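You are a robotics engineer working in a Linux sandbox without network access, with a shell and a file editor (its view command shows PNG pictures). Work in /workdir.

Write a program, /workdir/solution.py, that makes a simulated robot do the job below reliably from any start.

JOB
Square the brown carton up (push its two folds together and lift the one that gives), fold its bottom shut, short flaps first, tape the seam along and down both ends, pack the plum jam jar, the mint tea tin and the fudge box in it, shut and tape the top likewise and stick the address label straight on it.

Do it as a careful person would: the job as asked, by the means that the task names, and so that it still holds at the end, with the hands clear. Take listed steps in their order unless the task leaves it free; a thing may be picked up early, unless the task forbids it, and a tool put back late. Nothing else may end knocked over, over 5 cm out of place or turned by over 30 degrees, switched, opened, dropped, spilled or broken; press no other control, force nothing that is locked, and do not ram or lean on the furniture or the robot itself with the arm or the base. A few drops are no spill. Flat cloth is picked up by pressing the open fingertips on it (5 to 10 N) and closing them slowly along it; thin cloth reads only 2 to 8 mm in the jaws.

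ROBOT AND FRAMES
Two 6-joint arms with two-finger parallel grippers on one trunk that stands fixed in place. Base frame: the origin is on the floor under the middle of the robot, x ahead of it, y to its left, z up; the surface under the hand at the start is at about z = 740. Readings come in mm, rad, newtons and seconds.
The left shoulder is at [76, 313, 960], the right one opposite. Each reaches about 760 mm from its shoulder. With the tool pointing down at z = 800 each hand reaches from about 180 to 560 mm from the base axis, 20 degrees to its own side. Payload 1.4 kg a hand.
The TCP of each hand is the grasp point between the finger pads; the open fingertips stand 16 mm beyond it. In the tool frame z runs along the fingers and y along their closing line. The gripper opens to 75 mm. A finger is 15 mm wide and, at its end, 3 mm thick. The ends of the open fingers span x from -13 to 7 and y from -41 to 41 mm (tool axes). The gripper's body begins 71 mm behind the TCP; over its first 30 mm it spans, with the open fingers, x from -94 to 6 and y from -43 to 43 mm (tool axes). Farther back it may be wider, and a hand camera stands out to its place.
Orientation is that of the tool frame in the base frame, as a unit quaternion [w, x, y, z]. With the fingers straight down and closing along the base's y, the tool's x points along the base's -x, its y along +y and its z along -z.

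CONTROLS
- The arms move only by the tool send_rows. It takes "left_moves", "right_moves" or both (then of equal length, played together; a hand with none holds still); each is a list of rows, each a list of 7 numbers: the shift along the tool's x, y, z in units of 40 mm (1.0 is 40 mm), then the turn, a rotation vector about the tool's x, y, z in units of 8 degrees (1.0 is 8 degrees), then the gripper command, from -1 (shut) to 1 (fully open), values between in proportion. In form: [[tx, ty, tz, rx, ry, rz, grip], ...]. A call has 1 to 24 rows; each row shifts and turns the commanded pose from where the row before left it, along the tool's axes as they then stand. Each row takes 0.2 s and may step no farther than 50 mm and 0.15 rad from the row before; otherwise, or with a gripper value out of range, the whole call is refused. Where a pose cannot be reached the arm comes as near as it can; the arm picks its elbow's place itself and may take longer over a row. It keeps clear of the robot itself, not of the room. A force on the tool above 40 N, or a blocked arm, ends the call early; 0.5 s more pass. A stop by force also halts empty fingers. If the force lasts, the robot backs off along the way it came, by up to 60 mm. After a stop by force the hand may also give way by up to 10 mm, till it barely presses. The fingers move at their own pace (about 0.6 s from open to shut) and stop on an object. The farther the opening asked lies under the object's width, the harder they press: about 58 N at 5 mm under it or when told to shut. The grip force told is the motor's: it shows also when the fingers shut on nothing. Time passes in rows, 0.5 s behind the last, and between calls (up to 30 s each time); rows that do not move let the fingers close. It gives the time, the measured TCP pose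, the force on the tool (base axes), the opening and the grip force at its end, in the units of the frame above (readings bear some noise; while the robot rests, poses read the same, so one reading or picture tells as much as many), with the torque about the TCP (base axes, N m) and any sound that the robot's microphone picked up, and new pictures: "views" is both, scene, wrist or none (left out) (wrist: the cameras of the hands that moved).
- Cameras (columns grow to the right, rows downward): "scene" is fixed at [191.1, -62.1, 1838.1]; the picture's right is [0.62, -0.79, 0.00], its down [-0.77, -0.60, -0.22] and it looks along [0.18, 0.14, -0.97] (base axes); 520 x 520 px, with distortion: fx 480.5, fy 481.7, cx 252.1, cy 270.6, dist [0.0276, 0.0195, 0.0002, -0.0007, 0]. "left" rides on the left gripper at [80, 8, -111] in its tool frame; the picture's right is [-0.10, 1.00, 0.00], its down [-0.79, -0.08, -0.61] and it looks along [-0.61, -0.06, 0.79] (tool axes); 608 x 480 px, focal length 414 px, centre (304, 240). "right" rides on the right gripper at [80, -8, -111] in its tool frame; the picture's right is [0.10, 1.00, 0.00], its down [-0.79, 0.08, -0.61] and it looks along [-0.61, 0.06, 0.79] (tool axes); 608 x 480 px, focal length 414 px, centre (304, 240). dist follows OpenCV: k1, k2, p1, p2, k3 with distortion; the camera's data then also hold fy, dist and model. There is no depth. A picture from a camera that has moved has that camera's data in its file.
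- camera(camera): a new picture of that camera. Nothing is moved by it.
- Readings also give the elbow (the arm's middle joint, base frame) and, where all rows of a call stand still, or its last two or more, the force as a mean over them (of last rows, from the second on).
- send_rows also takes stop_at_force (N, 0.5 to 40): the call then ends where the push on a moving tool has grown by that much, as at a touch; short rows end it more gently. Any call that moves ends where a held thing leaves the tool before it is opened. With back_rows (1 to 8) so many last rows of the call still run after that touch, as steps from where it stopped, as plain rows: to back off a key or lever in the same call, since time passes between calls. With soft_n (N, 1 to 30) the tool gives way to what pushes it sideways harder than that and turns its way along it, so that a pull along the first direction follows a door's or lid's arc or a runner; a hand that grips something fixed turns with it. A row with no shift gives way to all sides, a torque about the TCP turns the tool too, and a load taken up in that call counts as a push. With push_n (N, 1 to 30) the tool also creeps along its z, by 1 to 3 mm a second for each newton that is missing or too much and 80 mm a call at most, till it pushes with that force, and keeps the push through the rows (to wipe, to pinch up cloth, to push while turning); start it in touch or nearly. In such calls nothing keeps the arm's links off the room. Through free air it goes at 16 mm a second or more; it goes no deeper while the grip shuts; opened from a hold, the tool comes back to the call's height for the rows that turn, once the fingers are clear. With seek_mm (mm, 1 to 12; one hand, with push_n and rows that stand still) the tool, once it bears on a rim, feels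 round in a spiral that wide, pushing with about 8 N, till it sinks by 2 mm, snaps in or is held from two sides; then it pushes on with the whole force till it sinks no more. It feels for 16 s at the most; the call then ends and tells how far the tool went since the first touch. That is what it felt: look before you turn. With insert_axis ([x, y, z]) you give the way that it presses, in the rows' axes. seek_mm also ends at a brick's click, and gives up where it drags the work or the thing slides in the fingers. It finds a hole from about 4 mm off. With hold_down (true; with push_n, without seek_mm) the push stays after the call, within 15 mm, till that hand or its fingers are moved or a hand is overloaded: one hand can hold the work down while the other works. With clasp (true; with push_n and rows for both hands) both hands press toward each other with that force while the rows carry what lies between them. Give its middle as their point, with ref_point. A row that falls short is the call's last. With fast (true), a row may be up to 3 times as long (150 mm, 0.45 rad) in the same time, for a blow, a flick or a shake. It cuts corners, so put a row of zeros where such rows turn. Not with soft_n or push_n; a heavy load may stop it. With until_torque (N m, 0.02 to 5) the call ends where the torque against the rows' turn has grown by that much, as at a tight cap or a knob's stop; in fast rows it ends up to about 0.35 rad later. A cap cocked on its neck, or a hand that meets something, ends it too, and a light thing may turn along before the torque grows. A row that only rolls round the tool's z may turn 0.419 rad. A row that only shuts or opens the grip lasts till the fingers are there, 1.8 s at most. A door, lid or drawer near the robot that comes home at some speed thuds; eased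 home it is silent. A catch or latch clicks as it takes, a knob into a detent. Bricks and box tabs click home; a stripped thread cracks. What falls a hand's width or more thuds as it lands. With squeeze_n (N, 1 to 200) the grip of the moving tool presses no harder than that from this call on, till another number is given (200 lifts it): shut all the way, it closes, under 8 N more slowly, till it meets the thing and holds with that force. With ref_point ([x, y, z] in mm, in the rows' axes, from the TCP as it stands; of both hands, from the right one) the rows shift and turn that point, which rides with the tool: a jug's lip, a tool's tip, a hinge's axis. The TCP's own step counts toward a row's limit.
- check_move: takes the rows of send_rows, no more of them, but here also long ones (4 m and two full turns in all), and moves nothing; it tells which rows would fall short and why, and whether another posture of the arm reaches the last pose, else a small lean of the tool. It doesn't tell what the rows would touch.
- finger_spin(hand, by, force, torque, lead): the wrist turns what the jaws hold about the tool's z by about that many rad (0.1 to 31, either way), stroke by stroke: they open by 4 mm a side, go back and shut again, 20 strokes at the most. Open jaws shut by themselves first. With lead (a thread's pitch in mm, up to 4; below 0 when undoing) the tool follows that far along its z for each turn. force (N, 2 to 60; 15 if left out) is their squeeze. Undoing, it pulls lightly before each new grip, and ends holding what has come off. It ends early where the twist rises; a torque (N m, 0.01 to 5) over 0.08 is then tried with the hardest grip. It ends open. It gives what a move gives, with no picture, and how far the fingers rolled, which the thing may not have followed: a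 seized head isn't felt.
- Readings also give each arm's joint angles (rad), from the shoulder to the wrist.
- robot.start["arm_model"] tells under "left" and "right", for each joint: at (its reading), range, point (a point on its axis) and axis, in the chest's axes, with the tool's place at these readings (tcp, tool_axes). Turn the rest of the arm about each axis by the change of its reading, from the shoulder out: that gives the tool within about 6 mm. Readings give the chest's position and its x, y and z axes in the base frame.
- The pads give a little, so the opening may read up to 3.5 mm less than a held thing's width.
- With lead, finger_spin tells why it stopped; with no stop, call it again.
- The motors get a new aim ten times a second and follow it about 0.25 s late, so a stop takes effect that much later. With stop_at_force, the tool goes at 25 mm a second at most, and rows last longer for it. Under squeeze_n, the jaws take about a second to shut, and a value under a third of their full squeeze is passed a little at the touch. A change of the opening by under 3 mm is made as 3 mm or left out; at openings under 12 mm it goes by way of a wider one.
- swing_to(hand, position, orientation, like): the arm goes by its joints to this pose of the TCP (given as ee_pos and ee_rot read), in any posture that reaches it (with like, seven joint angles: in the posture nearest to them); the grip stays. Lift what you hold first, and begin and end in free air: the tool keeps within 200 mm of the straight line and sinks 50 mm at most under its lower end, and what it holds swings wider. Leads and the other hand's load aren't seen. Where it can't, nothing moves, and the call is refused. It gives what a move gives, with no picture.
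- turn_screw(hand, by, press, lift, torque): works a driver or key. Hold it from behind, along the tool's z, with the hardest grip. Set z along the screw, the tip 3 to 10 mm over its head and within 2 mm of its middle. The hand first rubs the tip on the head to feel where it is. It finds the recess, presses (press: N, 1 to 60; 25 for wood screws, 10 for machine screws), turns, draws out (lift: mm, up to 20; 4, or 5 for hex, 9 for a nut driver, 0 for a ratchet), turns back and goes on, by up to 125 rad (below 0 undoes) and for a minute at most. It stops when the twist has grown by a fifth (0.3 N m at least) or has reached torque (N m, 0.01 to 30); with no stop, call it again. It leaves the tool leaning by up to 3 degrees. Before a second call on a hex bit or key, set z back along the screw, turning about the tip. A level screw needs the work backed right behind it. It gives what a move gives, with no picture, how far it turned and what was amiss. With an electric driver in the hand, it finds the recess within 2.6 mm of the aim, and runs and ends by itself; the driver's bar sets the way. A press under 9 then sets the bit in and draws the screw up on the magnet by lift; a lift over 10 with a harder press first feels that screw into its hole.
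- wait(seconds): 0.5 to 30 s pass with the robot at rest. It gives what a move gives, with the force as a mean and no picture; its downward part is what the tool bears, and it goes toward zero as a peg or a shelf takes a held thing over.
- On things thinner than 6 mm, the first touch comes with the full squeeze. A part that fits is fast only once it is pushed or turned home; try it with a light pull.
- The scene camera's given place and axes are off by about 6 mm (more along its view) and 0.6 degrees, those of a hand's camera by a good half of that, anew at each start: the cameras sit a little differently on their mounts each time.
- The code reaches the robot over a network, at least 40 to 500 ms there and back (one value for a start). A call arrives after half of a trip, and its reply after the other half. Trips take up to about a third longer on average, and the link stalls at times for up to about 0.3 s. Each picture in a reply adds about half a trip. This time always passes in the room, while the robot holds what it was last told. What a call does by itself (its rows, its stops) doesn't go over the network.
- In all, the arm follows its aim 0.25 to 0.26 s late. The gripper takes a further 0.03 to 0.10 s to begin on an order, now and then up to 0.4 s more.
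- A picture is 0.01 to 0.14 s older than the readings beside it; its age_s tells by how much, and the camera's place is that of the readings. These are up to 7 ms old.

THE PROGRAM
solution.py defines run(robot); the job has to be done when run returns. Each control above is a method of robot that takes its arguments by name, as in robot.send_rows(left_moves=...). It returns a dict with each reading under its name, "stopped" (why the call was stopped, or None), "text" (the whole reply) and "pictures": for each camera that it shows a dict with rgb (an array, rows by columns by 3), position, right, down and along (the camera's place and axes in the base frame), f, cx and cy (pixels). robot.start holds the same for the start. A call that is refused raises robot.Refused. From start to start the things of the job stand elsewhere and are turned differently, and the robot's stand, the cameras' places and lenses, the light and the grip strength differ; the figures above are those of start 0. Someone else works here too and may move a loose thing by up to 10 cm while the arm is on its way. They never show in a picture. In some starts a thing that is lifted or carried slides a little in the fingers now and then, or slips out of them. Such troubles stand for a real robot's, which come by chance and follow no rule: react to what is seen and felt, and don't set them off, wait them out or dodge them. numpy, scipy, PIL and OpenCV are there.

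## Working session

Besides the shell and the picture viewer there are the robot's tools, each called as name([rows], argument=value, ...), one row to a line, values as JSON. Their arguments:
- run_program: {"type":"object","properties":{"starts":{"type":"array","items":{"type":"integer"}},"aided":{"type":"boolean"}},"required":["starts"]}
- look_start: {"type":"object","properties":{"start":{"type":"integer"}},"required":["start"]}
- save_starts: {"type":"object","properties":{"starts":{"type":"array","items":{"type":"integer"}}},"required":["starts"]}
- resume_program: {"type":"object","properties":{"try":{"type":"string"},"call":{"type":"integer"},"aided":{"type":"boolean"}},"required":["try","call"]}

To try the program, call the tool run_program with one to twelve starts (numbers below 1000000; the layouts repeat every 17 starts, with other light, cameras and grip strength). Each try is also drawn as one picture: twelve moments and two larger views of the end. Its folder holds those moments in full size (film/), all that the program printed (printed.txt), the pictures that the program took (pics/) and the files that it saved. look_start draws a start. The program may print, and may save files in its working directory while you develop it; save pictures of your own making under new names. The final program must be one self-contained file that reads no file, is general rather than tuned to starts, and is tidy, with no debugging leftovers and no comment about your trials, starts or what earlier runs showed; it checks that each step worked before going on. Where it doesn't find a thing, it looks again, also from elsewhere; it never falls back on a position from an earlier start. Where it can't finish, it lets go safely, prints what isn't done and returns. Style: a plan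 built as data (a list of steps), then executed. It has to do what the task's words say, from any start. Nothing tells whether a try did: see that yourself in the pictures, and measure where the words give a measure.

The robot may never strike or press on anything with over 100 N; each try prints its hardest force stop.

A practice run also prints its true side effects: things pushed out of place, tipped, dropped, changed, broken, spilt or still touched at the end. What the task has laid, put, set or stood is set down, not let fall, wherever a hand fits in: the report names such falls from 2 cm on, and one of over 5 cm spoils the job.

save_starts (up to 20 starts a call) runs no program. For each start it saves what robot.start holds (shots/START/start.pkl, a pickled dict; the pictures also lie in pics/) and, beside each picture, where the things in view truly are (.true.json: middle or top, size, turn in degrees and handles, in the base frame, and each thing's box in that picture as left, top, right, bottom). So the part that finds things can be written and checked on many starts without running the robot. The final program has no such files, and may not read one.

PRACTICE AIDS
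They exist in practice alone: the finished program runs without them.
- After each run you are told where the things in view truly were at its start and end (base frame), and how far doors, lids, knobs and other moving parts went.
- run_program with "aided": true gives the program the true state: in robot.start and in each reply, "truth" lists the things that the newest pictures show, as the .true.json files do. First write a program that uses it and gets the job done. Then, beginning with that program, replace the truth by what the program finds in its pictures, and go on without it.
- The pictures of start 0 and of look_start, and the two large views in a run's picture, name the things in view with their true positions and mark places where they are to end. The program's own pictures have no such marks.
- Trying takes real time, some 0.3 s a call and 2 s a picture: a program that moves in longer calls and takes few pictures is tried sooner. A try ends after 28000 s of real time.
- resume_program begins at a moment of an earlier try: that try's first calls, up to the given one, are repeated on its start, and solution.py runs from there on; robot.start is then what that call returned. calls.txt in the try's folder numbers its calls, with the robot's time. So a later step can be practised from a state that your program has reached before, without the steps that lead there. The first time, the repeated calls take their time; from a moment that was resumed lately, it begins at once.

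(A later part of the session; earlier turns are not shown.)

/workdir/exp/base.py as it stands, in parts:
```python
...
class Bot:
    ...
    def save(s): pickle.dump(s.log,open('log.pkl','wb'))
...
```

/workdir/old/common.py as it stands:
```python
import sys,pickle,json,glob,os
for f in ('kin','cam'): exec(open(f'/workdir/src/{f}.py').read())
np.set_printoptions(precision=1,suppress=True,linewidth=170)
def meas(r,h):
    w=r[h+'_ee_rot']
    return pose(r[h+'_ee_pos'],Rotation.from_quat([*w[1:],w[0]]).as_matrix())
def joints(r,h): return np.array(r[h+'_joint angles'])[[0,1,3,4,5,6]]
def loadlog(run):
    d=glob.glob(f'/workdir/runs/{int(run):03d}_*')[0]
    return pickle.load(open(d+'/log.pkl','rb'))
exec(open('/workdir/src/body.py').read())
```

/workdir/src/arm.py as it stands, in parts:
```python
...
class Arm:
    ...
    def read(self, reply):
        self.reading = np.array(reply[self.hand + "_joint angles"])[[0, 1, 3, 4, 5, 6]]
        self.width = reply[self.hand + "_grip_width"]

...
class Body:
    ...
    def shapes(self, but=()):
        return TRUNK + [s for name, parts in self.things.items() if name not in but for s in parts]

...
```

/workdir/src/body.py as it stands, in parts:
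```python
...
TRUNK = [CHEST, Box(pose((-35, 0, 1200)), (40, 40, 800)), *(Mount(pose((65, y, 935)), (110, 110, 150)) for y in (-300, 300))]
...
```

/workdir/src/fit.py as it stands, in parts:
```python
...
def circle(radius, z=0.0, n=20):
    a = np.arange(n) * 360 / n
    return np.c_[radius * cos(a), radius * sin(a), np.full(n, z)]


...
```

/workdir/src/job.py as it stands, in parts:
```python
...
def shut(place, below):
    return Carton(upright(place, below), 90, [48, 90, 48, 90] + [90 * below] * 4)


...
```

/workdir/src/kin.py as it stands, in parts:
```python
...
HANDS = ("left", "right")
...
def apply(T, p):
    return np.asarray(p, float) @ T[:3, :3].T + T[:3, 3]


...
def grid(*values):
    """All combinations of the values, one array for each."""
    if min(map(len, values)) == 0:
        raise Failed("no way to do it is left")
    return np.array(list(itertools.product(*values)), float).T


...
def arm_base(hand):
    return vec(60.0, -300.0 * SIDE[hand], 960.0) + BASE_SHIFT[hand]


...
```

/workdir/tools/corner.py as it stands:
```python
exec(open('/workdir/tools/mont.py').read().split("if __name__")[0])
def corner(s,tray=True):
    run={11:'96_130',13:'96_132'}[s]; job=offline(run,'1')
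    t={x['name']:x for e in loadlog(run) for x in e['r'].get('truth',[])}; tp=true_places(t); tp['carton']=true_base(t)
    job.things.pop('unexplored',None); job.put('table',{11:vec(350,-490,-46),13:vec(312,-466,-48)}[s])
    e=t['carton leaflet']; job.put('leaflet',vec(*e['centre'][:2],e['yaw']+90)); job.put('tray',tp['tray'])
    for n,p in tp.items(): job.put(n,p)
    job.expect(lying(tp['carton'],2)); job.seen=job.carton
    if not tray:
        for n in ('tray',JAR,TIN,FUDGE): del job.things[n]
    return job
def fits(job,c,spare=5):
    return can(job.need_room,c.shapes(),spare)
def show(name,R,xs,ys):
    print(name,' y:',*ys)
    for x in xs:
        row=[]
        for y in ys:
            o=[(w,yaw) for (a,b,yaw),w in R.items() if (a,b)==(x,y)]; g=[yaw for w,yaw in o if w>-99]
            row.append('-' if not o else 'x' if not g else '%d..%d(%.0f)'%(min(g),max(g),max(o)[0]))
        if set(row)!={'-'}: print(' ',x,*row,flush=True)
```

```bash
cd /workdir && ls runs/096_start130/pics | head -30; python3 - <<'P'
from PIL import Image
a=[Image.open(f'/workdir/shots/{s}/pics/000_scene.png').convert('RGB').resize((780,780)) for s in (11,13)]
o=Image.new('RGB',(1560,780)); o.paste(a[0],(0,0)); o.paste(a[1],(780,0)); o.save('/tmp/o.png')
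P
cat src/square.py src/turn.py
```

```text
000_left.json
000_left.png
000_right.json
000_right.png
000_scene.json
000_scene.png
004_left.json
004_left.png
007_left.json
007_left.png
009_left.json
009_left.png
012_left.json
012_left.png
014_left.json
014_left.png
017_left.json
017_left.png
019_left.json
019_left.png
021_left.json
021_left.png
025_left.json
025_left.png
027_left.json
027_left.png
029_right.json
029_right.png
032_right.json
032_right.png

# ---------------------------------------------------------------- squaring the carton

TABLE_FRICTION = 0.55
FLAP_END = HALF_DEPTH[0] + FLAP
LOOSE, LOOSENED, PAST_SQUARE, FULLY_BENT, WALL_SPRING = 8.0, 44.0, 104.0, 138.0, 45.0
CREASE_FORCE, ASTRIDE = 5.0, 60.0
BUT_CARTON = dict(but=("arm", "carton"), touching=("table",))


def lying(place, shear):
    return Carton(lying_pose(place, shear), shear)


def along_short_wall(shear, radius=SHORT, out=BOARD):
    """A point on the short wall that rises, in the frame of the wall that lies on the table."""
    return vec(0, -LONG / 2 - radius * cos(shear) - out * sin(shear), TABLE + BOARD + radius * sin(shear) - out * cos(shear))


def to_far_fold(shear):
    return unit(vec(0, LONG + SHORT * cos(shear), -SHORT * sin(shear)))


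def drag(way):
    return 5 * (1.1 * TABLE_FRICTION * unit(way[2] - way[1] + 1e-6) - Z)


def plan_slide(job, carton, goal):
    start, end, paths = flat(*carton.base()), flat(*goal), {}
    for share in (0.25, 0.5, 0.75):
        job.need_room(lying(carton.base() * (1 - share) + goal * share, 2).shapes(), 0, 0.3)
    job.worth -= norm((goal - carton.base()) / (400, 400, 80))
    top = TABLE + 2 * BOARD + SHORT * sin(carton.shear) * vec(0.2, 1)
    for hand, y, z in zip(HANDS, (80, -150), top):
        spots = np.array([[apply(F, (x, y, z + up)) for F, up in ((start, 50), (start, 0), (end, 0), (end, 50))]
                          for x in (0, 45, 95)])
        options = touch_at(spots[:, None], Z, ATTITUDES[:, None]).reshape(-1, 4, 4, 4)
        other = body("left", ik("left", paths["left"]), 0).reshape(-1, 4) if paths else None
        paths[hand] = job.best(hand, options, 0, np.add.outer((0, 0.2, 0.5), LEAN / 60).ravel(), other=other, push=drag(spots[0]),
                               but=("carton",) if paths else ("arm", "carton"), touching=("table",))
    return paths


def slide(job, goal):
    """Press on the flat carton with both hands and draw it to the goal."""
    paths = plan_slide(job, job.carton, goal)
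    job.reach({h: P[0] for h, P in paths.items()}, 0)
    job.move(step=8, hold=1, **{h: [P[1], loaded(h, P[1], -5 * Z), *loaded(h, P[1:3], drag(P[:, :3, 3]))] for h, P in paths.items()})
    job.move(step=12, **{h: [loaded(h, P[2], -3 * Z), P[2], P[3]] for h, P in paths.items()})
    job.expect(lying(goal, 2))


def feel_beside(job, outward, **poses):
    """Set the fingertips on the table beside the carton; one that lands on the carton is set down farther out."""
    job.reach({h: shifted(T, 40 * Z) for h, T in poses.items()}, 0)
    landed = job.feel_down(**poses)
    high = {h: apply(T, TOE)[2] > TABLE + 8.5 for h, T in landed.items()}
    if any(high.values()):
        job.move(step=8, **{h: shifted(T, 20 * Z) for h, T in landed.items()})
        landed = job.feel_down(**{h: shifted(T, 8 * high[h] * outward[h]) for h, T in poses.items()})
    return landed.values()


def plan_loosening(job, carton):
    F = flat(*carton.base())
    slant, lean, side = grid((17, 22, 27, 32), range(0, 61, 10), (1, -1))
    pin = apply(F, (-FLAP_END - 9, -15, TABLE + 3))
    options = shifted(toes(pin, F[:3, 0], slant, lean, side)[:, None], [0 * Z, -12 * F[:3, 0], 40 * Z])
    left, *_ = job.best("left", options, 0, abs(slant - 27) / 20 + abs(lean - 15) / 100, want=12, push=np.outer((-11, 0, 0), Z), **BUT_CARTON)
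    along, slant, lean, side = grid((-34, -20), (21, 28, 35, 42), range(0, 61, 10), (1, -1))
    folds = apply(F, vec(0, -LONG / 2 - SHORT - 10, TABLE + 3) + np.outer(along, X))
    right, _ = job.best("right", shifted(toes(folds, F[:3, 1], slant, lean, side)[:, None], [0 * Z, 40 * Z]), 0,
                        abs(slant - 42) / 30 + abs(lean - 10) / 60 + abs(along + 20) / 100, want=12, **BUT_CARTON)
    job.need_table(pin, folds[0])
    return dict(left=left, right=right)


def loosen(job):
    """Dead flat, the folds only lock when pushed: hold the lower flap by its bare rim and raise the free fold."""
    ahead, across = flat(*job.carton.base())[:3, :2].T
    left, right = feel_beside(job, dict(left=-ahead, right=-across), **plan_loosening(job, job.carton))
    job.move(step=6, left=[shifted(left, 6 * Z), shifted(left, 6 * Z - 12 * ahead)], right=[shifted(right, 2 * Z)] * 2)
    job.ease(left=shifted(left, 6 * Z + 3 * ahead))
    job.move(step=3, hold=1, left=shifted(left, 6 * Z + 15 * ahead))
    pin = pose(job.arms["left"].pose[:3, 3] - 3 * Z + 3 * ahead, left[:3, :3])
    job.move(step=4, hold=1, left=[pin, loaded("left", pin, ahead - 11 * Z, TOE)])
    pinned = 0.3 < (apply(job.arms["left"].pose, TOE) - apply(left, TOE))[2] < 6.5
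    right = shifted(right, 1.5 * Z + 9 * across)
    turn = flat(0, 0, bearing(ahead))[:3, :3]

    def lifted(shear):
        push = min(2 + shear / 6, 6) * turn @ to_far_fold(shear)
        way = turn @ (along_short_wall(shear) - along_short_wall(2))
        return loaded("right", shifted(right, way), push + Z, TOE), loaded("left", pin, ahead - 11 * Z - push * vec(0.5, 0.5, 0), TOE)

    if pinned:
        job.move(step=3, right=right)
        arc = [lifted(s) for s in np.linspace(2, LOOSENED, 8)]
        job.move(step=6, hold=3, right=[a[0] for a in arc], left=[a[1] for a in arc])
        job.move(step=10, right=[a[0] for a in arc[:1:-1]], left=[a[1] for a in arc[:1:-1]])
    job.move(step=10, left=[pin, shifted(pin, 6 * Z - 15 * ahead), shifted(pin, 50 * Z - 25 * ahead)],
             right=[shifted(right, 20 * Z - 5 * across), shifted(right, 25 * Z - 10 * across), shifted(right, 60 * Z - 10 * across)])
    if not pinned:
        raise Failed("the fingertip missed the lower flap's rim")
    job.expect(lying(job.carton.base(), 14))


def plan_stop(job, carton):
    """The left hand's pose with its fingertips on the table behind the fold that is to stay."""
    F = flat(*carton.base())
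    stop = apply(F, (-15, LONG / 2 + 8, TABLE + 3))
    job.need_table(stop)
    slant, lean, side = grid((22, 30, 38, 46), range(0, 61, 10), (1, -1))
    options = shifted(toes(stop, -F[:3, 1], slant, lean, side)[:, None], [0 * Z, 40 * Z])
    return job.best("left", options, 0, abs(slant - 42) / 25 + lean / 100, want=12, push=np.outer((1, 0), -9 * Z - 4 * F[:3, 1]),
                    **BUT_CARTON)[0]


def bend_against_stop(job, stop, way, opening, pushes):
    """Set the left hand down as a stop, and push the free fold along its way; gives the left hand's way back."""
    stop, = feel_beside(job, dict(left=rz(job.carton.base()[2]) @ Y), left=stop)
    job.move(step=8, left=loaded("left", stop, -9 * Z, TOE))
    job.reach(dict(right=way[0]), opening)
    job.ease(right=way[1])
    job.move(step=7, hold=1, right=loaded("right", way[2:], pushes, TOE),
             left=[loaded("left", stop, -9 * Z - min(norm(push[:2]), 4) * 0.6 * unit(push * (1, 1, 0)), TOE) for push in pushes])
    return [stop, shifted(stop @ pose(-15 * Z), 5 * Z), stop @ pose(-70 * Z)]


def across_carton(carton, sizes, dips):
    """Forces towards the fold that stays."""
    return np.c_[0 * sizes, sizes * cos(dips), -sizes * sin(dips)] @ rz(carton.base()[2]).T


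def plan_pushing(job, carton):
    F = flat(*carton.base())
    shears = np.linspace(carton.shear, PAST_SQUARE, int(PAST_SQUARE - carton.shear) // 7 + 2)
    for s in shears[::-5]:
        job.need_room(lying(carton.base(), s).shapes(), -5, 5 / len(shears))
    spots = [along_short_wall(s) + vec(-15, 1, -12) if s < 90 else along_short_wall(s, SHORT - 12) - 15 * X for s in shears]
    spots = apply(F, [spots[0] + (0, -14, 45), spots[0] - 14 * Y] + spots)
    spots[:, 2] = np.maximum(spots[:, 2], TABLE + 6)
    slant, lean, side = grid((2, 8, 14, 20), range(0, 61, 10), (1, -1))
    options = np.stack([toes(p, F[:3, 1], slant, lean, side) for p in spots], 1)
    way = job.best("right", options, 0, abs(slant - 14) / 20 + abs(lean - 10) / 100, want=12, **BUT_CARTON)
    return plan_stop(job, carton), way, shears


def push_folds(job):
    """One hand stops a fold; the other pushes the opposite fold towards it and lifts it till the carton is square."""
    stop, way, shears = plan_pushing(job, job.carton)
    sizes = np.interp(shears, (shears[0], shears[0] + 25, 100), (2, 6.5, 5.5))
    away = bend_against_stop(job, stop, way, 0, across_carton(job.carton, sizes, np.interp(shears, (0, 90, 104), (-4, 27, 39))))
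    job.call("wait", seconds=3)
    back = shifted(way[2:][shears > shears[-1] - 62][::-1], rz(job.carton.base()[2]) @ Y * -4)
    job.move(step=8, right=[*back, shifted(back[-1], rz(job.carton.base()[2]) @ (0, -15, 45))])
    job.move(step=10, left=away)
    job.expect(lying(job.carton.base(), 55))


def plan_setting(job, carton):
    """The right hand's lower finger pushes the short wall up; past square the upper one comes to bear on the top."""
    F = flat(*carton.base())
    shears = np.r_[np.linspace(min(carton.shear, 80), 88, 4), 96, PAST_SQUARE, 115, 126, FULLY_BENT]
    for s in shears[3::2]:
        job.need_room(lying(carton.base(), s).shapes(), -5, 0.6)
    dips = np.interp(shears, (35, 55, 88, 100, 135), (28, 40, 45, 63, 71))
    spots = [along_short_wall(s, SHORT - 25) + vec(-15, ASTRIDE / 2 * sin(dip), ASTRIDE / 2 * cos(dip)) for s, dip in zip(shears, dips)]
    lean, side = grid(range(0, 61, 10), (1, -1))
    options = np.stack([toes(apply(F, p), F[:3, 1], 90 - dip + 0 * lean, lean, side) for p, dip in zip(spots, dips)], 1)
    start = shifted(options[:, 0], F[:3, :3] @ (along_short_wall(shears[0], 0, 8) - along_short_wall(shears[0], 0, 0)))
    options = np.concatenate([np.stack([shifted(start, F[:3, :3] @ vec(0, -cos(dips[0]), sin(dips[0])) * 65), start], 1), options], 1)
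    way = job.best("right", options, ASTRIDE, abs(lean - 10) / 100, want=12, **BUT_CARTON)
    return plan_stop(job, carton), way, shears


def set_square(job):
    """The creases spring back, so bend the carton well past square; pressed steeply, it then stays without the stop."""
    stop, way, shears = plan_setting(job, job.carton)
    dips, n = np.interp(shears, (55, 88, 100), (-10, 25, 76)), np.sum(shears <= PAST_SQUARE)
    sizes = CREASE_FORCE / np.maximum(cos(dips - shears + 90), 0.53)
    pushes = across_carton(job.carton, sizes * np.clip((shears - shears[0] + 5) / WALL_SPRING, 0, 1), dips)
    away = bend_against_stop(job, stop, way[:n + 2], ASTRIDE, pushes[:n])
    job.move(step=10, left=away)
    job.expect(lying(job.carton.base(), PAST_SQUARE))
    job.park("left")
    job.move(step=7, hold=1, right=loaded("right", way[n + 2:], pushes[n:], TOE))
    job.call("wait", seconds=10)
    easing = loaded("right", way[2:], pushes * np.clip((shears - FULLY_BENT) / WALL_SPRING + 1, 0, 1)[:, None], TOE)[3:]
    job.move(step=8, right=[*easing[::-1], shifted(easing[0], rz(job.carton.base()[2]) @ (0, -45, 35))])
    job.expect(lying(job.carton.base(), 90))

# ---------------------------------------------------------------- turning the carton

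CLAMP_DIP = 0.19  # fingers that point down more steeply slide on a wall
CLAMP_OPENING, CLAMP_FORCE, CARTON_WEIGHT, SLIDING_FRICTION = 50.0, 7.0, 1.5, 0.3


def upright(place, shut_below=False):
    """The frame of a carton that stands at place (x, y, yaw), on its open flaps or on its shut end."""
    return flat(*place, TABLE + (HALF_DEPTH[0] + BOARD if shut_below else FLAP_END))


def corners(carton):
    return np.vstack([apply(b.T, grid((-1, 1), (-1, 1), (-1, 1)).T * b.half) for b in carton.shapes()])


def tumbling(carton, goal, lifts):
    """The carton on its way to the goal, its lowest corner that high over the table."""
    way = [Carton(blend(carton.T, goal, s), carton.shear, carton.flaps) for s in np.linspace(0, 1, len(lifts))]
    for c, lift in zip(way, lifts):
        c.T = shifted(c.T, (TABLE + lift - corners(c)[:, 2].min()) * Z)
    return way


def plan_standing_up(job, carton, place):
    return job.best_of(lambda turn: plan_swinging(job, carton, upright(place) @ turned(rz(turn)), 1), zip((0, 180)))


def plan_swinging(job, carton, goal, up):
    """A hand's way with the flap, which bends to suit it, as the lying carton goes up to the goal or only along."""
    way = tumbling(carton, goal, up * vec(0, 5, 15, 20, 20, 15, 0))
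    for c in way[1:]:
        job.need_room(c.shapes(), 10)
    job.need_table(*corners(way[-1]))
    along, slant, side, first, last = grid((-35, 0, 35), range(-80, 81, 10), (0, 180), (-8, -16, -24), (-8, 0, 8, 14))
    cost = abs(along) / 100 + abs(slant) / 120 + abs(first) / 40 + abs(last) / 20
    grasp = pinches(along, slant, side)
    bends = first + up * (np.outer((0, 0, 0, 0, 0.3, 0.7, 1), last) - np.outer((0, 0.4, 0.8, 1, 1, 1, 1), first))
    poses = [c.frames()[6] @ turned(rx(-b)) @ grasp for c, b in zip(way, bends)]
    for k in range(1 if up else len(way)):
        poses[k] = pose((way[k].frames()[6] @ grasp)[:, :3, 3], poses[k][:, :3, :3])
    paths = np.stack([poses[0] @ pose(-60 * Z), *poses, shifted(poses[-1] @ pose(-40 * Z), 28 * way[-1].frames()[6, :3, 2])], 1)
    walls = [c.shapes(but=(6,)) for c in (way[0], *way, way[-1])]
    return job.best_of(lambda hand: (hand, job.best(hand, paths, 40, cost, also=walls, but=("arm", "carton"))), zip(HANDS))


def carry_by_flap(job, hand, path, carton):
    """Pinch the upper long flap of the lying carton's bottom and lead it along the path."""
    job.park(OTHER[hand])
    job.travel(hand, path[0], 40)
    job.ease(**{hand: path[1]})
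    job.grasp(hand, 1, 7, "flap", path[0])
    job.move(step=14, turn=4, hold=1, **{hand: path[2:-1]})
    job.expect(carton)
    job.release(hand, 30, path[-1])


def plan_clamping(job, carton, goal, level, lift):
    """Both hands' ways as they clamp the long walls. To tip the carton, one hand drives it with open fingers; shut ones are pivots."""
    way = tumbling(carton, goal, lift * vec(0, 0.7, 1, 1, 1, 0.7, 0))
    for c in way[1:]:
        job.need_room(c.shapes(), 10)
    job.need_table(*(corners(way[-1]) * 0.7 + goal[:3, 3] * 0.3))
    stages, off = [way[0], *way, way[-1]], np.outer(np.r_[35, np.zeros(len(way)), 35], Z)
    shares, walls = np.r_[0, np.linspace(0, 1, len(way)), 1], [c.shapes() for c in stages]

    def faces(hand):
        out = -SIDE[hand] * np.sign(carton.T[1, 1]) * Y
        return np.array([c.T for c in stages]) @ pose(out * (SHORT / 2 + BOARD) + level * Z, axes_zx(out, X))

    def driving(hand):
        spin, *keys = grid(range(0, 360, 15), *[(-40, -26, -14, -7, 0, 7, 14, 26, 40)] * 3)
        tilts = np.array(keys).T @ [np.interp(shares, (0, 0.5, 1), k) for k in np.eye(3)]
        paths = faces(hand) @ touch_at(off, Z, rz(spin)[:, None] @ ry(tilts) @ FINGERS_DOWN)
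        cost = np.abs(tilts).max(1) / 90 + np.ptp(tilts, axis=1) / 120 + 30 * np.maximum(-paths[..., 2, 2].min(1) - CLAMP_DIP, 0)
        return job.best(hand, paths[cost < 4], CLAMP_OPENING, cost[cost < 4], also=walls, but=("arm", "carton"))

    def pivoting(hand):
        F = faces(hand)
        slant, dip, roll = grid(range(-48, 49, 6), (0, 5, 8, 11) if lift else range(0, 61, 10), range(-180, 180, 20))
        R = down(bearing(-F[:, :3, 2].mean(0)) + slant, 90 - dip, roll)
        paths = touch_at((F @ pose(off))[:, :3, 3], F[:, :3, 2], R[:, None])
        return job.best(hand, paths, 0, abs(slant) / 70 + dip / 60, also=walls, but=("arm", "carton"))

    def plan(driver):
        paths = {hand: pivoting(hand) for hand in HANDS if hand != driver}
        return way[-1], driver, {driver: driving(driver), **paths} if driver else paths

    return job.best_of(plan, zip(HANDS if lift else [None]))


def clamp_and_carry(job, carton, driver, paths, drag):
    """Clamp the carton between the hands and lead it along the paths against a force of drag."""
    job.reach({h: P[0] for h, P in paths.items()}, {h: CLAMP_OPENING * (h == driver) for h in HANDS})
    job.ease(**{h: blend(P[1], P[0], 0.15) for h, P in paths.items()})
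    inward = {h: unit(carried(paths[OTHER[h]], TIP) - carried(paths[h], TIP)) for h in HANDS}
    pressing = {h: loaded(h, P, CLAMP_FORCE * inward[h]) for h, P in paths.items()}
    leading = {h: loaded(h, P, CLAMP_FORCE * inward[h] + drag / 2) for h, P in paths.items()}
    job.move(step=6, hold=1, **{h: [paths[h][1], pressing[h][1]] for h in HANDS})
    job.move(step=12, turn=4, hold=1, **{h: [*leading[h][1:-1], shifted(pressing[h][-2], -4 * Z)] for h in HANDS})
    job.move(step=8, **{h: paths[h][-2:] for h in HANDS})
    job.expect(carton)


def plan_setting_down(job, carton, places):
    """From its end, the carton goes on to stand on its taped bottom."""
    options = [(flat(*place) @ turned(ry(180)), level) for place in places for level in (-34, -40)]
    return job.best_of(lambda goal, level: plan_clamping(job, carton, goal, level, 14), options, 3)


def turn_on_end(job, places):
    def plan(x, y, yaw, level):
        first = plan_clamping(job, job.carton, flat(x, y, yaw) @ turned(ry(90)), level, 14)
        plan_setting_down(job, first[0], places[:3])
        return first

    options = nearest(grid(range(440, 521, 20), range(-20, 61, 20), (-20, -10, 0), (-20, -34)).T, (480, 40, -10, -20))
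    clamp_and_carry(job, *job.best_of(plan, options[:40], 3), CARTON_WEIGHT * Z)


def turn_open_end_up(job, places):
    if not job.carton.taped:
        carton, driver, paths = plan_setting_down(job, job.carton, places)
        clamp_and_carry(job, Carton(carton.T @ turned(ry(180)), 90, np.roll(carton.flaps, 4)), driver, paths, CARTON_WEIGHT * Z)


def shift_carton(job, places, weight):
    """Slide the upright carton to the first of the places where it can be brought."""
    options = [(flat(*place), level) for place in places for level in (34, 20)]
    carton, driver, paths = job.best_of(lambda goal, level: plan_clamping(job, job.carton, goal, level, 0), options, 2)
    way = carton.T[:3, 3] - job.carton.T[:3, 3]
    clamp_and_carry(job, carton, driver, paths, SLIDING_FRICTION * weight * way / max(norm(way), 10))
```

View /tmp/o.png

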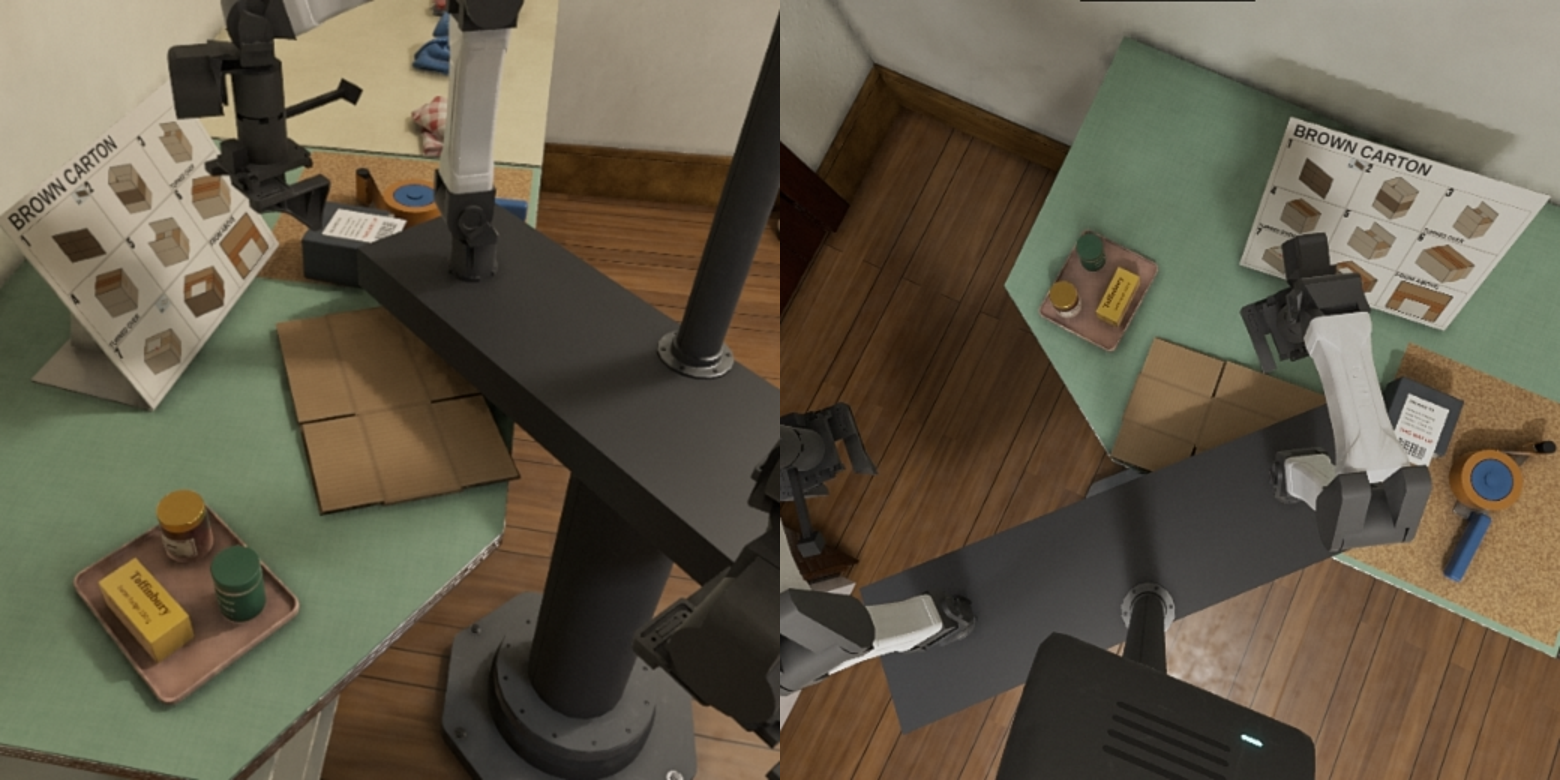

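```bash
cd /workdir && cat src/survey.py src/calib.py src/gun.py src/label.py; sed -n 1,12p tools/mont.py; cat tools/par
```

```text
# ---------------------------------------------------------------- first look round

UNEXPLORED = [standing(flat(500, 0), (2000, 2000, 85)), standing(flat(800, 0), (420, 900, 275)),
              standing(flat(420, -630, -45), (230, 520, 275))]
SURVEY = [  # hand, target, distance, yaw, dip, roll
    ("left", (510, 370, 770), 380, 10, 55, 0),
    ("left", (520, 330, 770), 380, 40, 50, -60),
    ("left", (690, 100, 820), 430, -15, 25, 45),
    ("left", (700, 0, 850), 400, -45, 25, -50),
    ("left", (700, 0, 830), 480, -10, 40, 0),
    ("left", (430, 50, 745), 430, -40, 55, 0),
    ("left", (450, 50, 745), 400, -80, 50, 30),
    ("left", (520, -150, 780), 450, -35, 35, -60),
    ("left", (700, -50, 850), 480, -30, 10, 70),
    ("left", (540, 330, 770), 360, -20, 50, 50),
    ("right", (420, -480, 760), 400, -25, 55, 0),
    ("right", (480, -330, 780), 370, -30, 50, 50),
    ("right", (500, -290, 790), 350, 20, 55, -50),
    ("right", (690, -100, 820), 430, 15, 25, -45),
    ("right", (700, 0, 850), 400, 45, 25, 50),
    ("right", (700, 0, 830), 480, 10, 40, 0),
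    ("right", (430, 0, 745), 430, 40, 55, 0),
    ("right", (450, 0, 745), 400, 80, 50, -30),
    ("right", (700, 50, 850), 480, 30, 10, -70),
    ("right", (470, -400, 770), 380, 0, 45, 0),
]


def survey(job):
    job.things["unexplored"] = UNEXPLORED
    for hand in HANDS:
        job.swing(hand, job.arms[hand].q)
    job.views = [job.look_at(hand, vec(*target), *how) for hand, target, *how in SURVEY]
    for hand in HANDS:
        job.travel(hand, fk(hand, PARKED))
    job.views += [job.look(hand) for hand in HANDS]
    job.points = calibrate(job.views, job.arms)
    job.views.append(job.look("scene"))
    for camera in (*HANDS, "scene"):
        views = [v for v in job.views if (v.hand or "scene") == camera]
        job.tints[camera] = table_tint(views)
        for view in views:
            view.tint = job.tints[camera]

# ---------------------------------------------------------------- self-calibration

SEEN_TIPS = np.array([[6.0, -39.4, 16.0], [6.0, 39.6, 16.0]])
DOUBT = [0.6, 0.5, 0.5, 3, 3, 3, 3, 3, 4, 0.3, 0.3, 0.3, 3, 3, 4]  # joints, camera place and turn, arm's place
PLAY = 0.13


def feature_tracks(views):
    """Rows of (point, view, column, row) for spots that show in several pictures."""
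    sift, found = cv2.SIFT_create(1800, contrastThreshold=0.015), []
    for view in views:
        keys, d = sift.detectAndCompute(cv2.cvtColor(view.rgb, cv2.COLOR_RGB2GRAY), view.mask)
        d = np.zeros((0, 128), np.float32) if d is None else d
        found.append((np.reshape([k.pt for k in keys], (-1, 2)) - 0.25, np.sqrt(d / d.sum(1, keepdims=True))))
    parent = {}

    def root(a):
        while parent.setdefault(a, a) != a:
            a = parent[a]
        return a

    for i, j in itertools.combinations(range(len(views)), 2):
        if min(len(found[i][0]), len(found[j][0])) < 12:
            continue
        ra, rb = unit(views[i].rays(found[i][0])), unit(views[j].rays(found[j][0]))
        planes = unit(np.cross(ra, views[j].T[:3, 3] - views[i].T[:3, 3]))
        d = np.where(np.abs(planes @ rb.T) < 0.14, 1 - found[i][1] @ found[j][1].T, 1.0)
        best, two = d.argmin(1), np.partition(d, 1, axis=1)
        a = np.nonzero((two[:, 0] < 0.62 * two[:, 1]) & (d.argmin(0)[best] == np.arange(len(d))))[0]
        if len(a) < 12:
            continue
        _, fits = cv2.findEssentialMat(found[i][0][a], found[j][0][best[a]], views[i].K, cv2.RANSAC, 0.999, 0.8)
        if fits is not None and fits.sum() >= max(12, 0.3 * len(a)):
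            for k in a[fits.ravel() > 0]:
                parent[root((i, k))] = root((j, best[k]))
    groups = {}
    for a in list(parent):
        groups.setdefault(root(a), []).append(a)
    used, rows = np.zeros(len(views)), []
    for n, group in enumerate(sorted(groups.values(), key=len, reverse=True)):
        among = [i for i, _ in group]
        if len(set(among)) == len(among) and used[among].min() < 120:
            used[among] += 1
            rows += [(n, i, *found[i][0][k]) for i, k in group]
    return np.reshape(rows, (-1, 4))


def triangulate(cameras, point, view, rays):
    """The points, and by how much (rad) each ray misses its point; a ray misses what lies behind it by far."""
    R, origin = cameras[view, :3, :3], cameras[view, :3, 3]
    d = unit(np.einsum("nij,nj->ni", R, rays))
    across = np.eye(3) - d[:, :, None] * d[:, None, :]
    A, b = np.zeros((point.max() + 1, 3, 3)), np.zeros((point.max() + 1, 3))
    np.add.at(A, point, across)
    np.add.at(b, point, np.einsum("nij,nj->ni", across, origin))
    P = np.linalg.solve(A + 1e-9 * np.eye(3), b[..., None])[..., 0]
    c = np.einsum("nji,nj->ni", R, P[point] - origin)
    return P, np.where(c[:, 2:] > 100, c[:, :2] / c[:, 2:] - rays[:, :2], 1)


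def fingertip_pixels(views):
    """Where the open fingers end: they are dark in every picture, the background is not."""
    bright = np.sort([v.rgb.max(2) for v in views], 0)[-2].astype(np.float32)
    bright, tips = cv2.GaussianBlur(bright, (0, 0), 0.7), []
    for u, v in views[0].project(apply(views[0].T @ inv(views[0].held), SEEN_TIPS)).astype(int):
        patch = cv2.resize(bright[v - 40:v + 45, u - 45:u + 45], None, fx=4, fy=4)
        dark = patch < (np.percentile(patch, 3) + np.median(patch[:120])) / 2 + 5
        _, labels = cv2.connectedComponents(dark.astype(np.uint8))
        rows, cols = np.nonzero(labels == np.bincount(labels[-1][dark[-1]], minlength=1).argmax())
        end = rows < rows.min() + 8
        tips.append((u - 45 + (cols[end].mean() - 1.5) / 4, v - 40 + (rows.min() - 1.5) / 4))
    return np.array(tips)


def calibrate(views, arms):
    """Fit each arm's offsets so that all pictures agree; gives the points that they share."""
    tracks = feature_tracks(views)
    if len(tracks) < 300:
        raise Failed("the pictures share too little to calibrate the arms")
    side = np.array([HANDS.index(v.hand) for v in views])
    readings, held, K = np.array([v.reading for v in views]), np.array([v.held for v in views]), views[0].K
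    point, view = np.unique(tracks[:, 0], return_inverse=True)[1], tracks[:, 1].astype(int)
    rays = np.c_[(tracks[:, 2:] + 0.5 - K[:2, 2]) / K[0, 0], np.ones(len(tracks))]
    tips = [(fingertip_pixels([v for v in views if v.hand == h]) + 0.5 - K[:2, 2]) / K[0, 0] for h in HANDS]
    rest = [ik(h, pose(arm_base(h) + vec(300, 0, -50), FINGERS_DOWN)) for h in HANDS]
    spread = np.r_[DOUBT, DOUBT, np.full(6 * len(views), PLAY)]

    def unpack(x):
        own, play = (x * spread)[:30].reshape(2, 15), (x * spread)[30:].reshape(-1, 6)
        offsets, mounts = np.radians(own[:, :6]), pose(own[:, 6:9], from_rotvec(own[:, 9:12]))
        shifts = own[:, 12:] + [(fk(h, q) - fk(h, q + o))[:3, 3] + 3 * Z for h, q, o in zip(HANDS, rest, offsets)]
        q = readings + offsets[side] + np.radians(play)
        tools = [shifted(fk(h, q), shift - BASE_SHIFT[h]) for h, shift in zip(HANDS, shifts)]
        return offsets, mounts, shifts, np.where(side[:, None, None], tools[1], tools[0]) @ held @ mounts[side]

    def misses(x):
        _, mounts, _, cameras = unpack(x)
        P, miss = triangulate(cameras, point, view, rays)
        seen = [apply(inv(held[side == k][0] @ mounts[k]), SEEN_TIPS) for k in (0, 1)]
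        fingers = np.vstack([c[:, :2] / c[:, 2:] - t for c, t in zip(seen, tips)])
        return np.r_[miss.ravel() / 0.0012, fingers.ravel() / 0.003], P, miss

    x = np.zeros(len(spread))
    for n, scale in enumerate((40, 20, 10, 6, 4, 3, 2, 2, 2)):
        free = np.eye(len(x))[:30 if n < 4 else None]
        e, P, miss = misses(x)
        sound = (np.bincount(point, norm(miss) > 0.003 * scale) == 0) & (norm(P) < 2500)
        w = np.r_[np.repeat(sound[point], 2) / np.hypot(1, e[:-8] / scale), np.ones(8)]
        J = np.array([(misses(x + 1e-3 * d)[0] - e) * w for d in free]) / 1e-3
        x = x - np.linalg.solve(J @ J.T + np.eye(len(free)), J @ (e * w) + free @ x) @ free
    _, P, miss = misses(x)
    if np.median(norm(miss)) > 0.002:
        raise Failed("the arms' pictures do not agree")
    offsets, mounts, shifts, cameras = unpack(x)
    for k, h in enumerate(HANDS):
        arms[h].recalibrate(offsets[k], mounts[k], shifts[k])
    for v, T in zip(views, cameras):
        v.T = T
    return P[np.bincount(point, norm(miss)) / np.bincount(point) < 0.002]

# ---------------------------------------------------------------- the tape gun

# The gun's frame: origin in the handle's middle, x towards the roll, y to its upper side, z up as it lies.
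ROLL, ROLLER = vec(130, 25, 0), vec(235, -34, 0)
GUN_LEVEL = TABLE + 29
GUN_WEIGHT, GUN_MIDDLE = 4.0, vec(110, 0, -5)
GUN_BALLS = np.array([(x, 0, 0, 14) for x in range(-48, 60, 20)]
                     + [(*(ROLL + p), 15) for z in (-14, 14) for p in circle(40, z, 10)]
                     + [(*(ROLLER + (x, y, z)), 12) for x, y in ((0, 0), (-10, 14), (-37, 8), (-65, 10)) for z in (-17, 17)])
TAPING_GRASP = pose((38, 0, -6), down(0, 10, 180))
GUN_GRIPPED = 33 * X
GUN_AS_TAKEN = inv(TAPING_GRASP) @ pose((5, 0, 4.5))  # the pads draw the handle in a little


def lying_gun(place):
    return flat(*place, GUN_LEVEL)


def pick_and_place(starts, ends, lift):
    """Hand poses for moving a thing: before the grasp, at it, lifted, over the goal, at it, and withdrawn."""
    return np.stack([starts @ pose(-60 * Z), starts, shifted(starts, lift * Z), shifted(ends, lift * Z), ends,
                     ends @ pose(-60 * Z)], -3)


def plan_gun_shift(job, start, goal):
    A, B = lying_gun(start), lying_gun(goal)
    room = clearance(np.array([placed(blend(A, B, s), GUN_BALLS) for s in np.linspace(0, 1, 6)]), job.shapes(("gun", "table")))
    if room[1:].min() < min(room[0], 12) or room[-1] < 12:
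        raise Failed("no room for the tape gun")
    job.need_table(*apply(B, [ROLL + 30 * X, ROLL - 50 * Y, ROLL - 50 * X, ROLLER]))
    lean, tilt = grid(range(-20, 51, 10), (0, 3, 6))
    spots = np.outer(np.minimum(1.2 * lean - 2, 22), X) - 4 * Z  # upright fingers have to keep farther from the roll
    grasps, cost = np.r_[pose(spots, rx(tilt) @ down(0, lean)), [TAPING_GRASP]], np.r_[np.maximum(20 - lean, 0) / 40 + tilt / 6, 1.5]
    return job.best("right", pick_and_place(A @ grasps, B @ grasps, 14), 55, cost, but=("gun", "arm"), touching=("table",))


def plan_gun_grasp(job, place):
    T = lying_gun(place) @ TAPING_GRASP
    return job.best("right", np.array([[T @ pose(-60 * Z), T, shifted(T, 110 * Z)]]), 55, but=("gun", "arm"), touching=("table",))


def gun_spots(home):
    """Places near the gun's own where it may be taken the other way round, as taping needs."""
    spots = home + grid(range(-60, 141, 20), range(-120, 61, 20), range(20, 91, 10)).T
    reach = margin(ik("right", lying_gun(spots.T) @ TAPING_GRASP))
    return spots[np.argsort(norm((spots - home) * (1, 1, 2)) / 400 - np.minimum(reach, 0.3) / 0.15)][:300]


def plan_gun_way(job, start, goals, purpose):
    """The places by which the gun gets to a goal that serves the purpose; it may have to be grasped anew on the way."""
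    def plan(*way):
        for here, there in zip((start, *way), way):
            plan_gun_shift(job, here, there)
        purpose(job, way[-1])
        return way

    with contextlib.suppress(Failed):
        return job.best_of(plan, goals[:, None], 6)
    goal = job.best_place(goals, lambda goal: (purpose(job, goal), plan_gun_shift(job, goal, goal)), 3)
    stops = start + nearest(grid(range(-200, 201, 40), range(-200, 201, 40), range(-90, 91, 30)).T, wrap(goal - start, vec(9e3, 9e3, 360)) / 2)
    return job.best_of(plan, ((stop, goal) for stop in stops[:300]), 4)


def take_handle(job, above, T):
    if job.gun_home is None:
        job.gun_home = job.places["gun"]
    job.ease(right=T)
    job.grasp("right", 15, 27, "gun", above)
    job.arms["right"].weight = GUN_WEIGHT, apply(inv(T) @ lying_gun(job.places["gun"]), GUN_MIDDLE)


def leave_handle(job, T, place):
    job.move(step=8, hold=1, right=T)
    job.release("right", 55, T @ pose(-60 * Z))
    job.put("gun", place)


def shift_gun(job, goal):
    path = approach(job, "right", "gun", 55, lambda: plan_gun_shift(job, job.places["gun"], goal))
    take_handle(job, *path[:2])
    job.move(step=12, turn=5, right=path[2:4])
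    leave_handle(job, path[4], goal)


def put_gun_back(job):
    def near_home(job, place):
        job.worth -= norm(place - job.gun_home) / 30

    find(job, "gun")
    if not gun_is_home(job):
        homes = nearest(job.gun_home + grid((0, 12, 22, -12), (0, -12, -22, 12), (0,)).T, job.gun_home)
        for place in plan_gun_way(job, job.places["gun"], homes, near_home):
            shift_gun(job, place)


def gun_is_home(job):
    off = inv(lying_gun(job.gun_home)) @ lying_gun(job.places["gun"])
    return abs(bearing(off[:, 0])) < 15 and max(norm(apply(off, p) - p) for p in (0 * X, GUN_MIDDLE)) < 38


def take_gun(job):
    find(job, "gun")
    if not can(plan_gun_grasp, job, job.places["gun"]):
        spots = gun_spots(job.places["gun"] if job.gun_home is None else job.gun_home)
        for place in plan_gun_way(job, job.places["gun"], spots, plan_gun_grasp):
            shift_gun(job, place)
    path = approach(job, "right", "gun", 55, lambda: plan_gun_grasp(job, job.places["gun"]))
    take_handle(job, *path[:2])
    job.gun_in_hand = GUN_AS_TAKEN
    job.arms["right"].load = placed(job.gun_in_hand, GUN_BALLS)
    job.move(step=15, hold=1, right=path[2])
    job.arms["right"].weigh()


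def put_gun_down(job):
    T = lying_gun(job.places["gun"]) @ pose(4.5 * Z) @ inv(job.gun_in_hand)
    job.travel("right", shifted(T, 70 * Z))
    job.ease(right=shifted(T, 12 * Z))
    leave_handle(job, T, job.places["gun"])
    job.gun_in_hand = GUN_AS_TAKEN


def gun_at(seam, x, z, steep):
    """The gun with its roller at x along the seam and z over it, and its handle raised by steep."""
    R = ry(-np.asarray(steep, float)) @ np.column_stack([-X, Z, Y])
    return seam @ pose(np.stack(np.broadcast_arrays(x, 0, z), -1) - R @ ROLLER, R)

# ---------------------------------------------------------------- the address label

# The label's frame: origin in the middle of the edge that overhangs the feeder, x along the label.
LABEL, LABEL_LEVEL, LABEL_ASIDE = vec(114, 76), TABLE + 75, 24.0
LABEL_PINCH, LABEL_FREE, LABEL_DROOP = 15.0, 38.0, 12.0
LABEL_BALLS = np.array([(x, 0, z, 14) for x in (-28, 22) for z in (35, 65, 100)], float)


def plan_peeling(job, side):
    """One finger goes under the label's free end, which bends up between the pads as they shut."""
    dip = np.arange(25.0, 56, 5)
    bent = LABEL_FREE * X + (LABEL_FREE - LABEL_PINCH) * np.c_[-cos(dip), 0 * dip, sin(dip)]
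    spots = np.stack(np.broadcast_arrays((-35, 0, 24), (LABEL_PINCH, 0, 3), bent, (LABEL_PINCH, 0, 45), (LABEL_PINCH + 10, 0, 125)), 1)
    paths = flat(*job.places["feeder"], LABEL_LEVEL) @ tip_at(spots, down(0, 90 - dip, side)[:, None])
    return job.best("right", paths, 34, abs(dip - 30) / 25, but=("arm", "label"), touching=("feeder",))


def plan_laying(job, carton, side):
    """The label's far edge touches first and sticks; then the fingers swing down round it."""
    def plan(aside):
        far = seam_of(carton) @ flat(-LABEL[0] / 2, aside, 180)
        dip = np.arange(30.0, 46, 5)
        slopes = np.outer(dip + LABEL_DROOP, (1, 1, 0.7, 0.45, 0.25, 0.12, 0.12, 0.12))
        spots = (LABEL[0] - LABEL_PINCH) * np.stack([-cos(slopes), 0 * slopes, sin(slopes)], -1)
        spots += [45 * Z, 8 * Z, *np.zeros((4, 3)), (-22, 0, 3), (-50, 0, 25)]
        paths = far @ tip_at(spots, down(0, 90 - dip, side)[:, None])
        return far, job.best("right", paths, 10, abs(dip - 35) / 30, want=8, but=("arm", "label"), touching=("carton",), load=NOTHING)

    return job.best_of(plan, zip((LABEL_ASIDE, -LABEL_ASIDE)))


def peel_label(job):
    def plan(side):
        plan_laying(job, job.carton, side)
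        plan_peeling(job, side)
        return side

    find(job, "feeder")
    side = job.best_of(plan, zip((90, -90)))
    path = approach(job, "right", "feeder", 34, lambda: plan_peeling(job, side))
    job.ease(right=path[1])
    job.move(step=4, opening=13, ramp=True, right=path[2])
    job.grasp("right", -1, 3, "label", path[0])
    job.move(step=8, hold=1, right=path[3:])
    job.arms["right"].load, job.label_side = LABEL_BALLS, side


def lay_label(job):
    far, path = plan_laying(job, job.carton, job.label_side)
    job.travel("right", path[0])
    job.ease(right=path[1])
    job.move(step=6, hold=1, right=path[2:6])
    job.release("right", 10, *path[6:])
    job.label = far @ pose(-LABEL[0] * X)


def press_label(job):
    """Dab the label down from end to end; rubbing would drag the carton along."""
    def plan(hand):
        yaw, lean = grid(range(0, 360, 180), range(-50, 51, 10))
        spots = apply(job.label, np.outer(np.linspace(LABEL[0] - 9, 9, 6), X))
        R = job.label[:3, :3] @ ry(lean) @ rz(yaw) @ FINGERS_DOWN
        paths = touch_at(spots, Z, R[:, None])
        return hand, job.best(hand, paths, 40, give(hand, paths[:, 0], Z) / 10, but=("arm",), touching=("carton",))

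    hand, dabs = job.best_of(plan, zip(HANDS))
    job.park(OTHER[hand])
    job.travel(hand, shifted(dabs[0], 40 * Z), 40)
    way = [P for T in dabs for P in (shifted(T, 14 * Z), T, *[loaded(hand, T, -7 * Z)] * 3, T, shifted(T, 14 * Z))]
    job.move(step=12, **{hand: way + [shifted(dabs[-1], 50 * Z)]})
exec(open('/workdir/tools/common.py').read())
def tile(v,c=None,c2=None,S=1,size=(430,400)):
    im=np.ascontiguousarray(cv2.resize(v.rgb,None,fx=S,fy=S,interpolation=cv2.INTER_CUBIC))
    for cc,col in ((c,(255,0,0)),(c2,(0,80,255))):
        if cc is not None:
            for b in cc.shapes(): draw(im,v,box_edges(b),col,S)
    return im
def crop(v,im,centre,w=420,h=340,S=1):
    p=(v.project(centre)*S).astype(int); H,W=im.shape[:2]; x=int(np.clip(p[0]-w//2,0,W-w)); y=int(np.clip(p[1]-h//2,0,H-h)); return im[y:y+h,x:x+w]
if __name__=='__main__':
    rows=[]
    for f in sys.argv[1:]:
#!/bin/bash
# tools/par script.py 'list'  : runs the script on two halves of the list (S)
export OMP_NUM_THREADS=1; cd /workdir; A=$(mktemp); B=$(mktemp)
python3 $1 "list($2)[::2]" > $A 2>&1 & python3 $1 "list($2)[1::2]" > $B 2>&1; wait; cat $A $B; rm $A $B
```

```bash
cd /workdir && cat > tools/top.py <<'P'
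def top(job,extra=(),S=0.62):
    im=np.full((760,760,3),255,np.uint8)
    def px(p): p=np.asarray(p,float); return np.int32(np.c_[250-p[:,1]*S,560-p[:,0]*S])
    for v in range(-1000,1001,100):
        for a in ([(v,-1000),(v,1000)],[(-1000,v),(1000,v)]): cv2.polylines(im,[px(a)],False,(225,225,225) if v else (170,170,170))
    cv2.polylines(im,[px(job.table)],True,(0,140,0),2)
    def box(b,c):
        cv2.polylines(im,[cv2.convexHull(px(apply(b.T,grid((-1,1),(-1,1),(-1,1)).T*b.half)))],True,c,1)
    for b in TRUNK:
        if hasattr(b,'half'): box(b,(0,0,0))
    for n,L in list(job.things.items())+[('x',extra)]:
        for b in L:
            if n=='table': continue
            if hasattr(b,'half'): box(b,(0,0,255) if n=='x' else (30,90,160) if n=='carton' else (200,0,0))
            elif hasattr(b,'balls'):
                for q in b.balls: cv2.circle(im,tuple(int(k) for k in px([q[:2]])[0]),int(q[3]*S),(200,0,0))
    for h in HANDS: cv2.circle(im,tuple(int(k) for k in px([arm_base(h)[:2]])[0]),6,(0,0,0),-1)
    return im
P
cat > /tmp/a.py <<'P'
exec(open('/workdir/tools/common.py').read()); exec(open('/workdir/tools/corner.py').read()); exec(open('/workdir/tools/top.py').read())
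cv2.imwrite('/tmp/o.png',np.hstack([top(corner(s),shut((420,-170,-38),False).shapes()) for s in (11,13)]))
P
python3 /tmp/a.py
```

```text
(no output)
```

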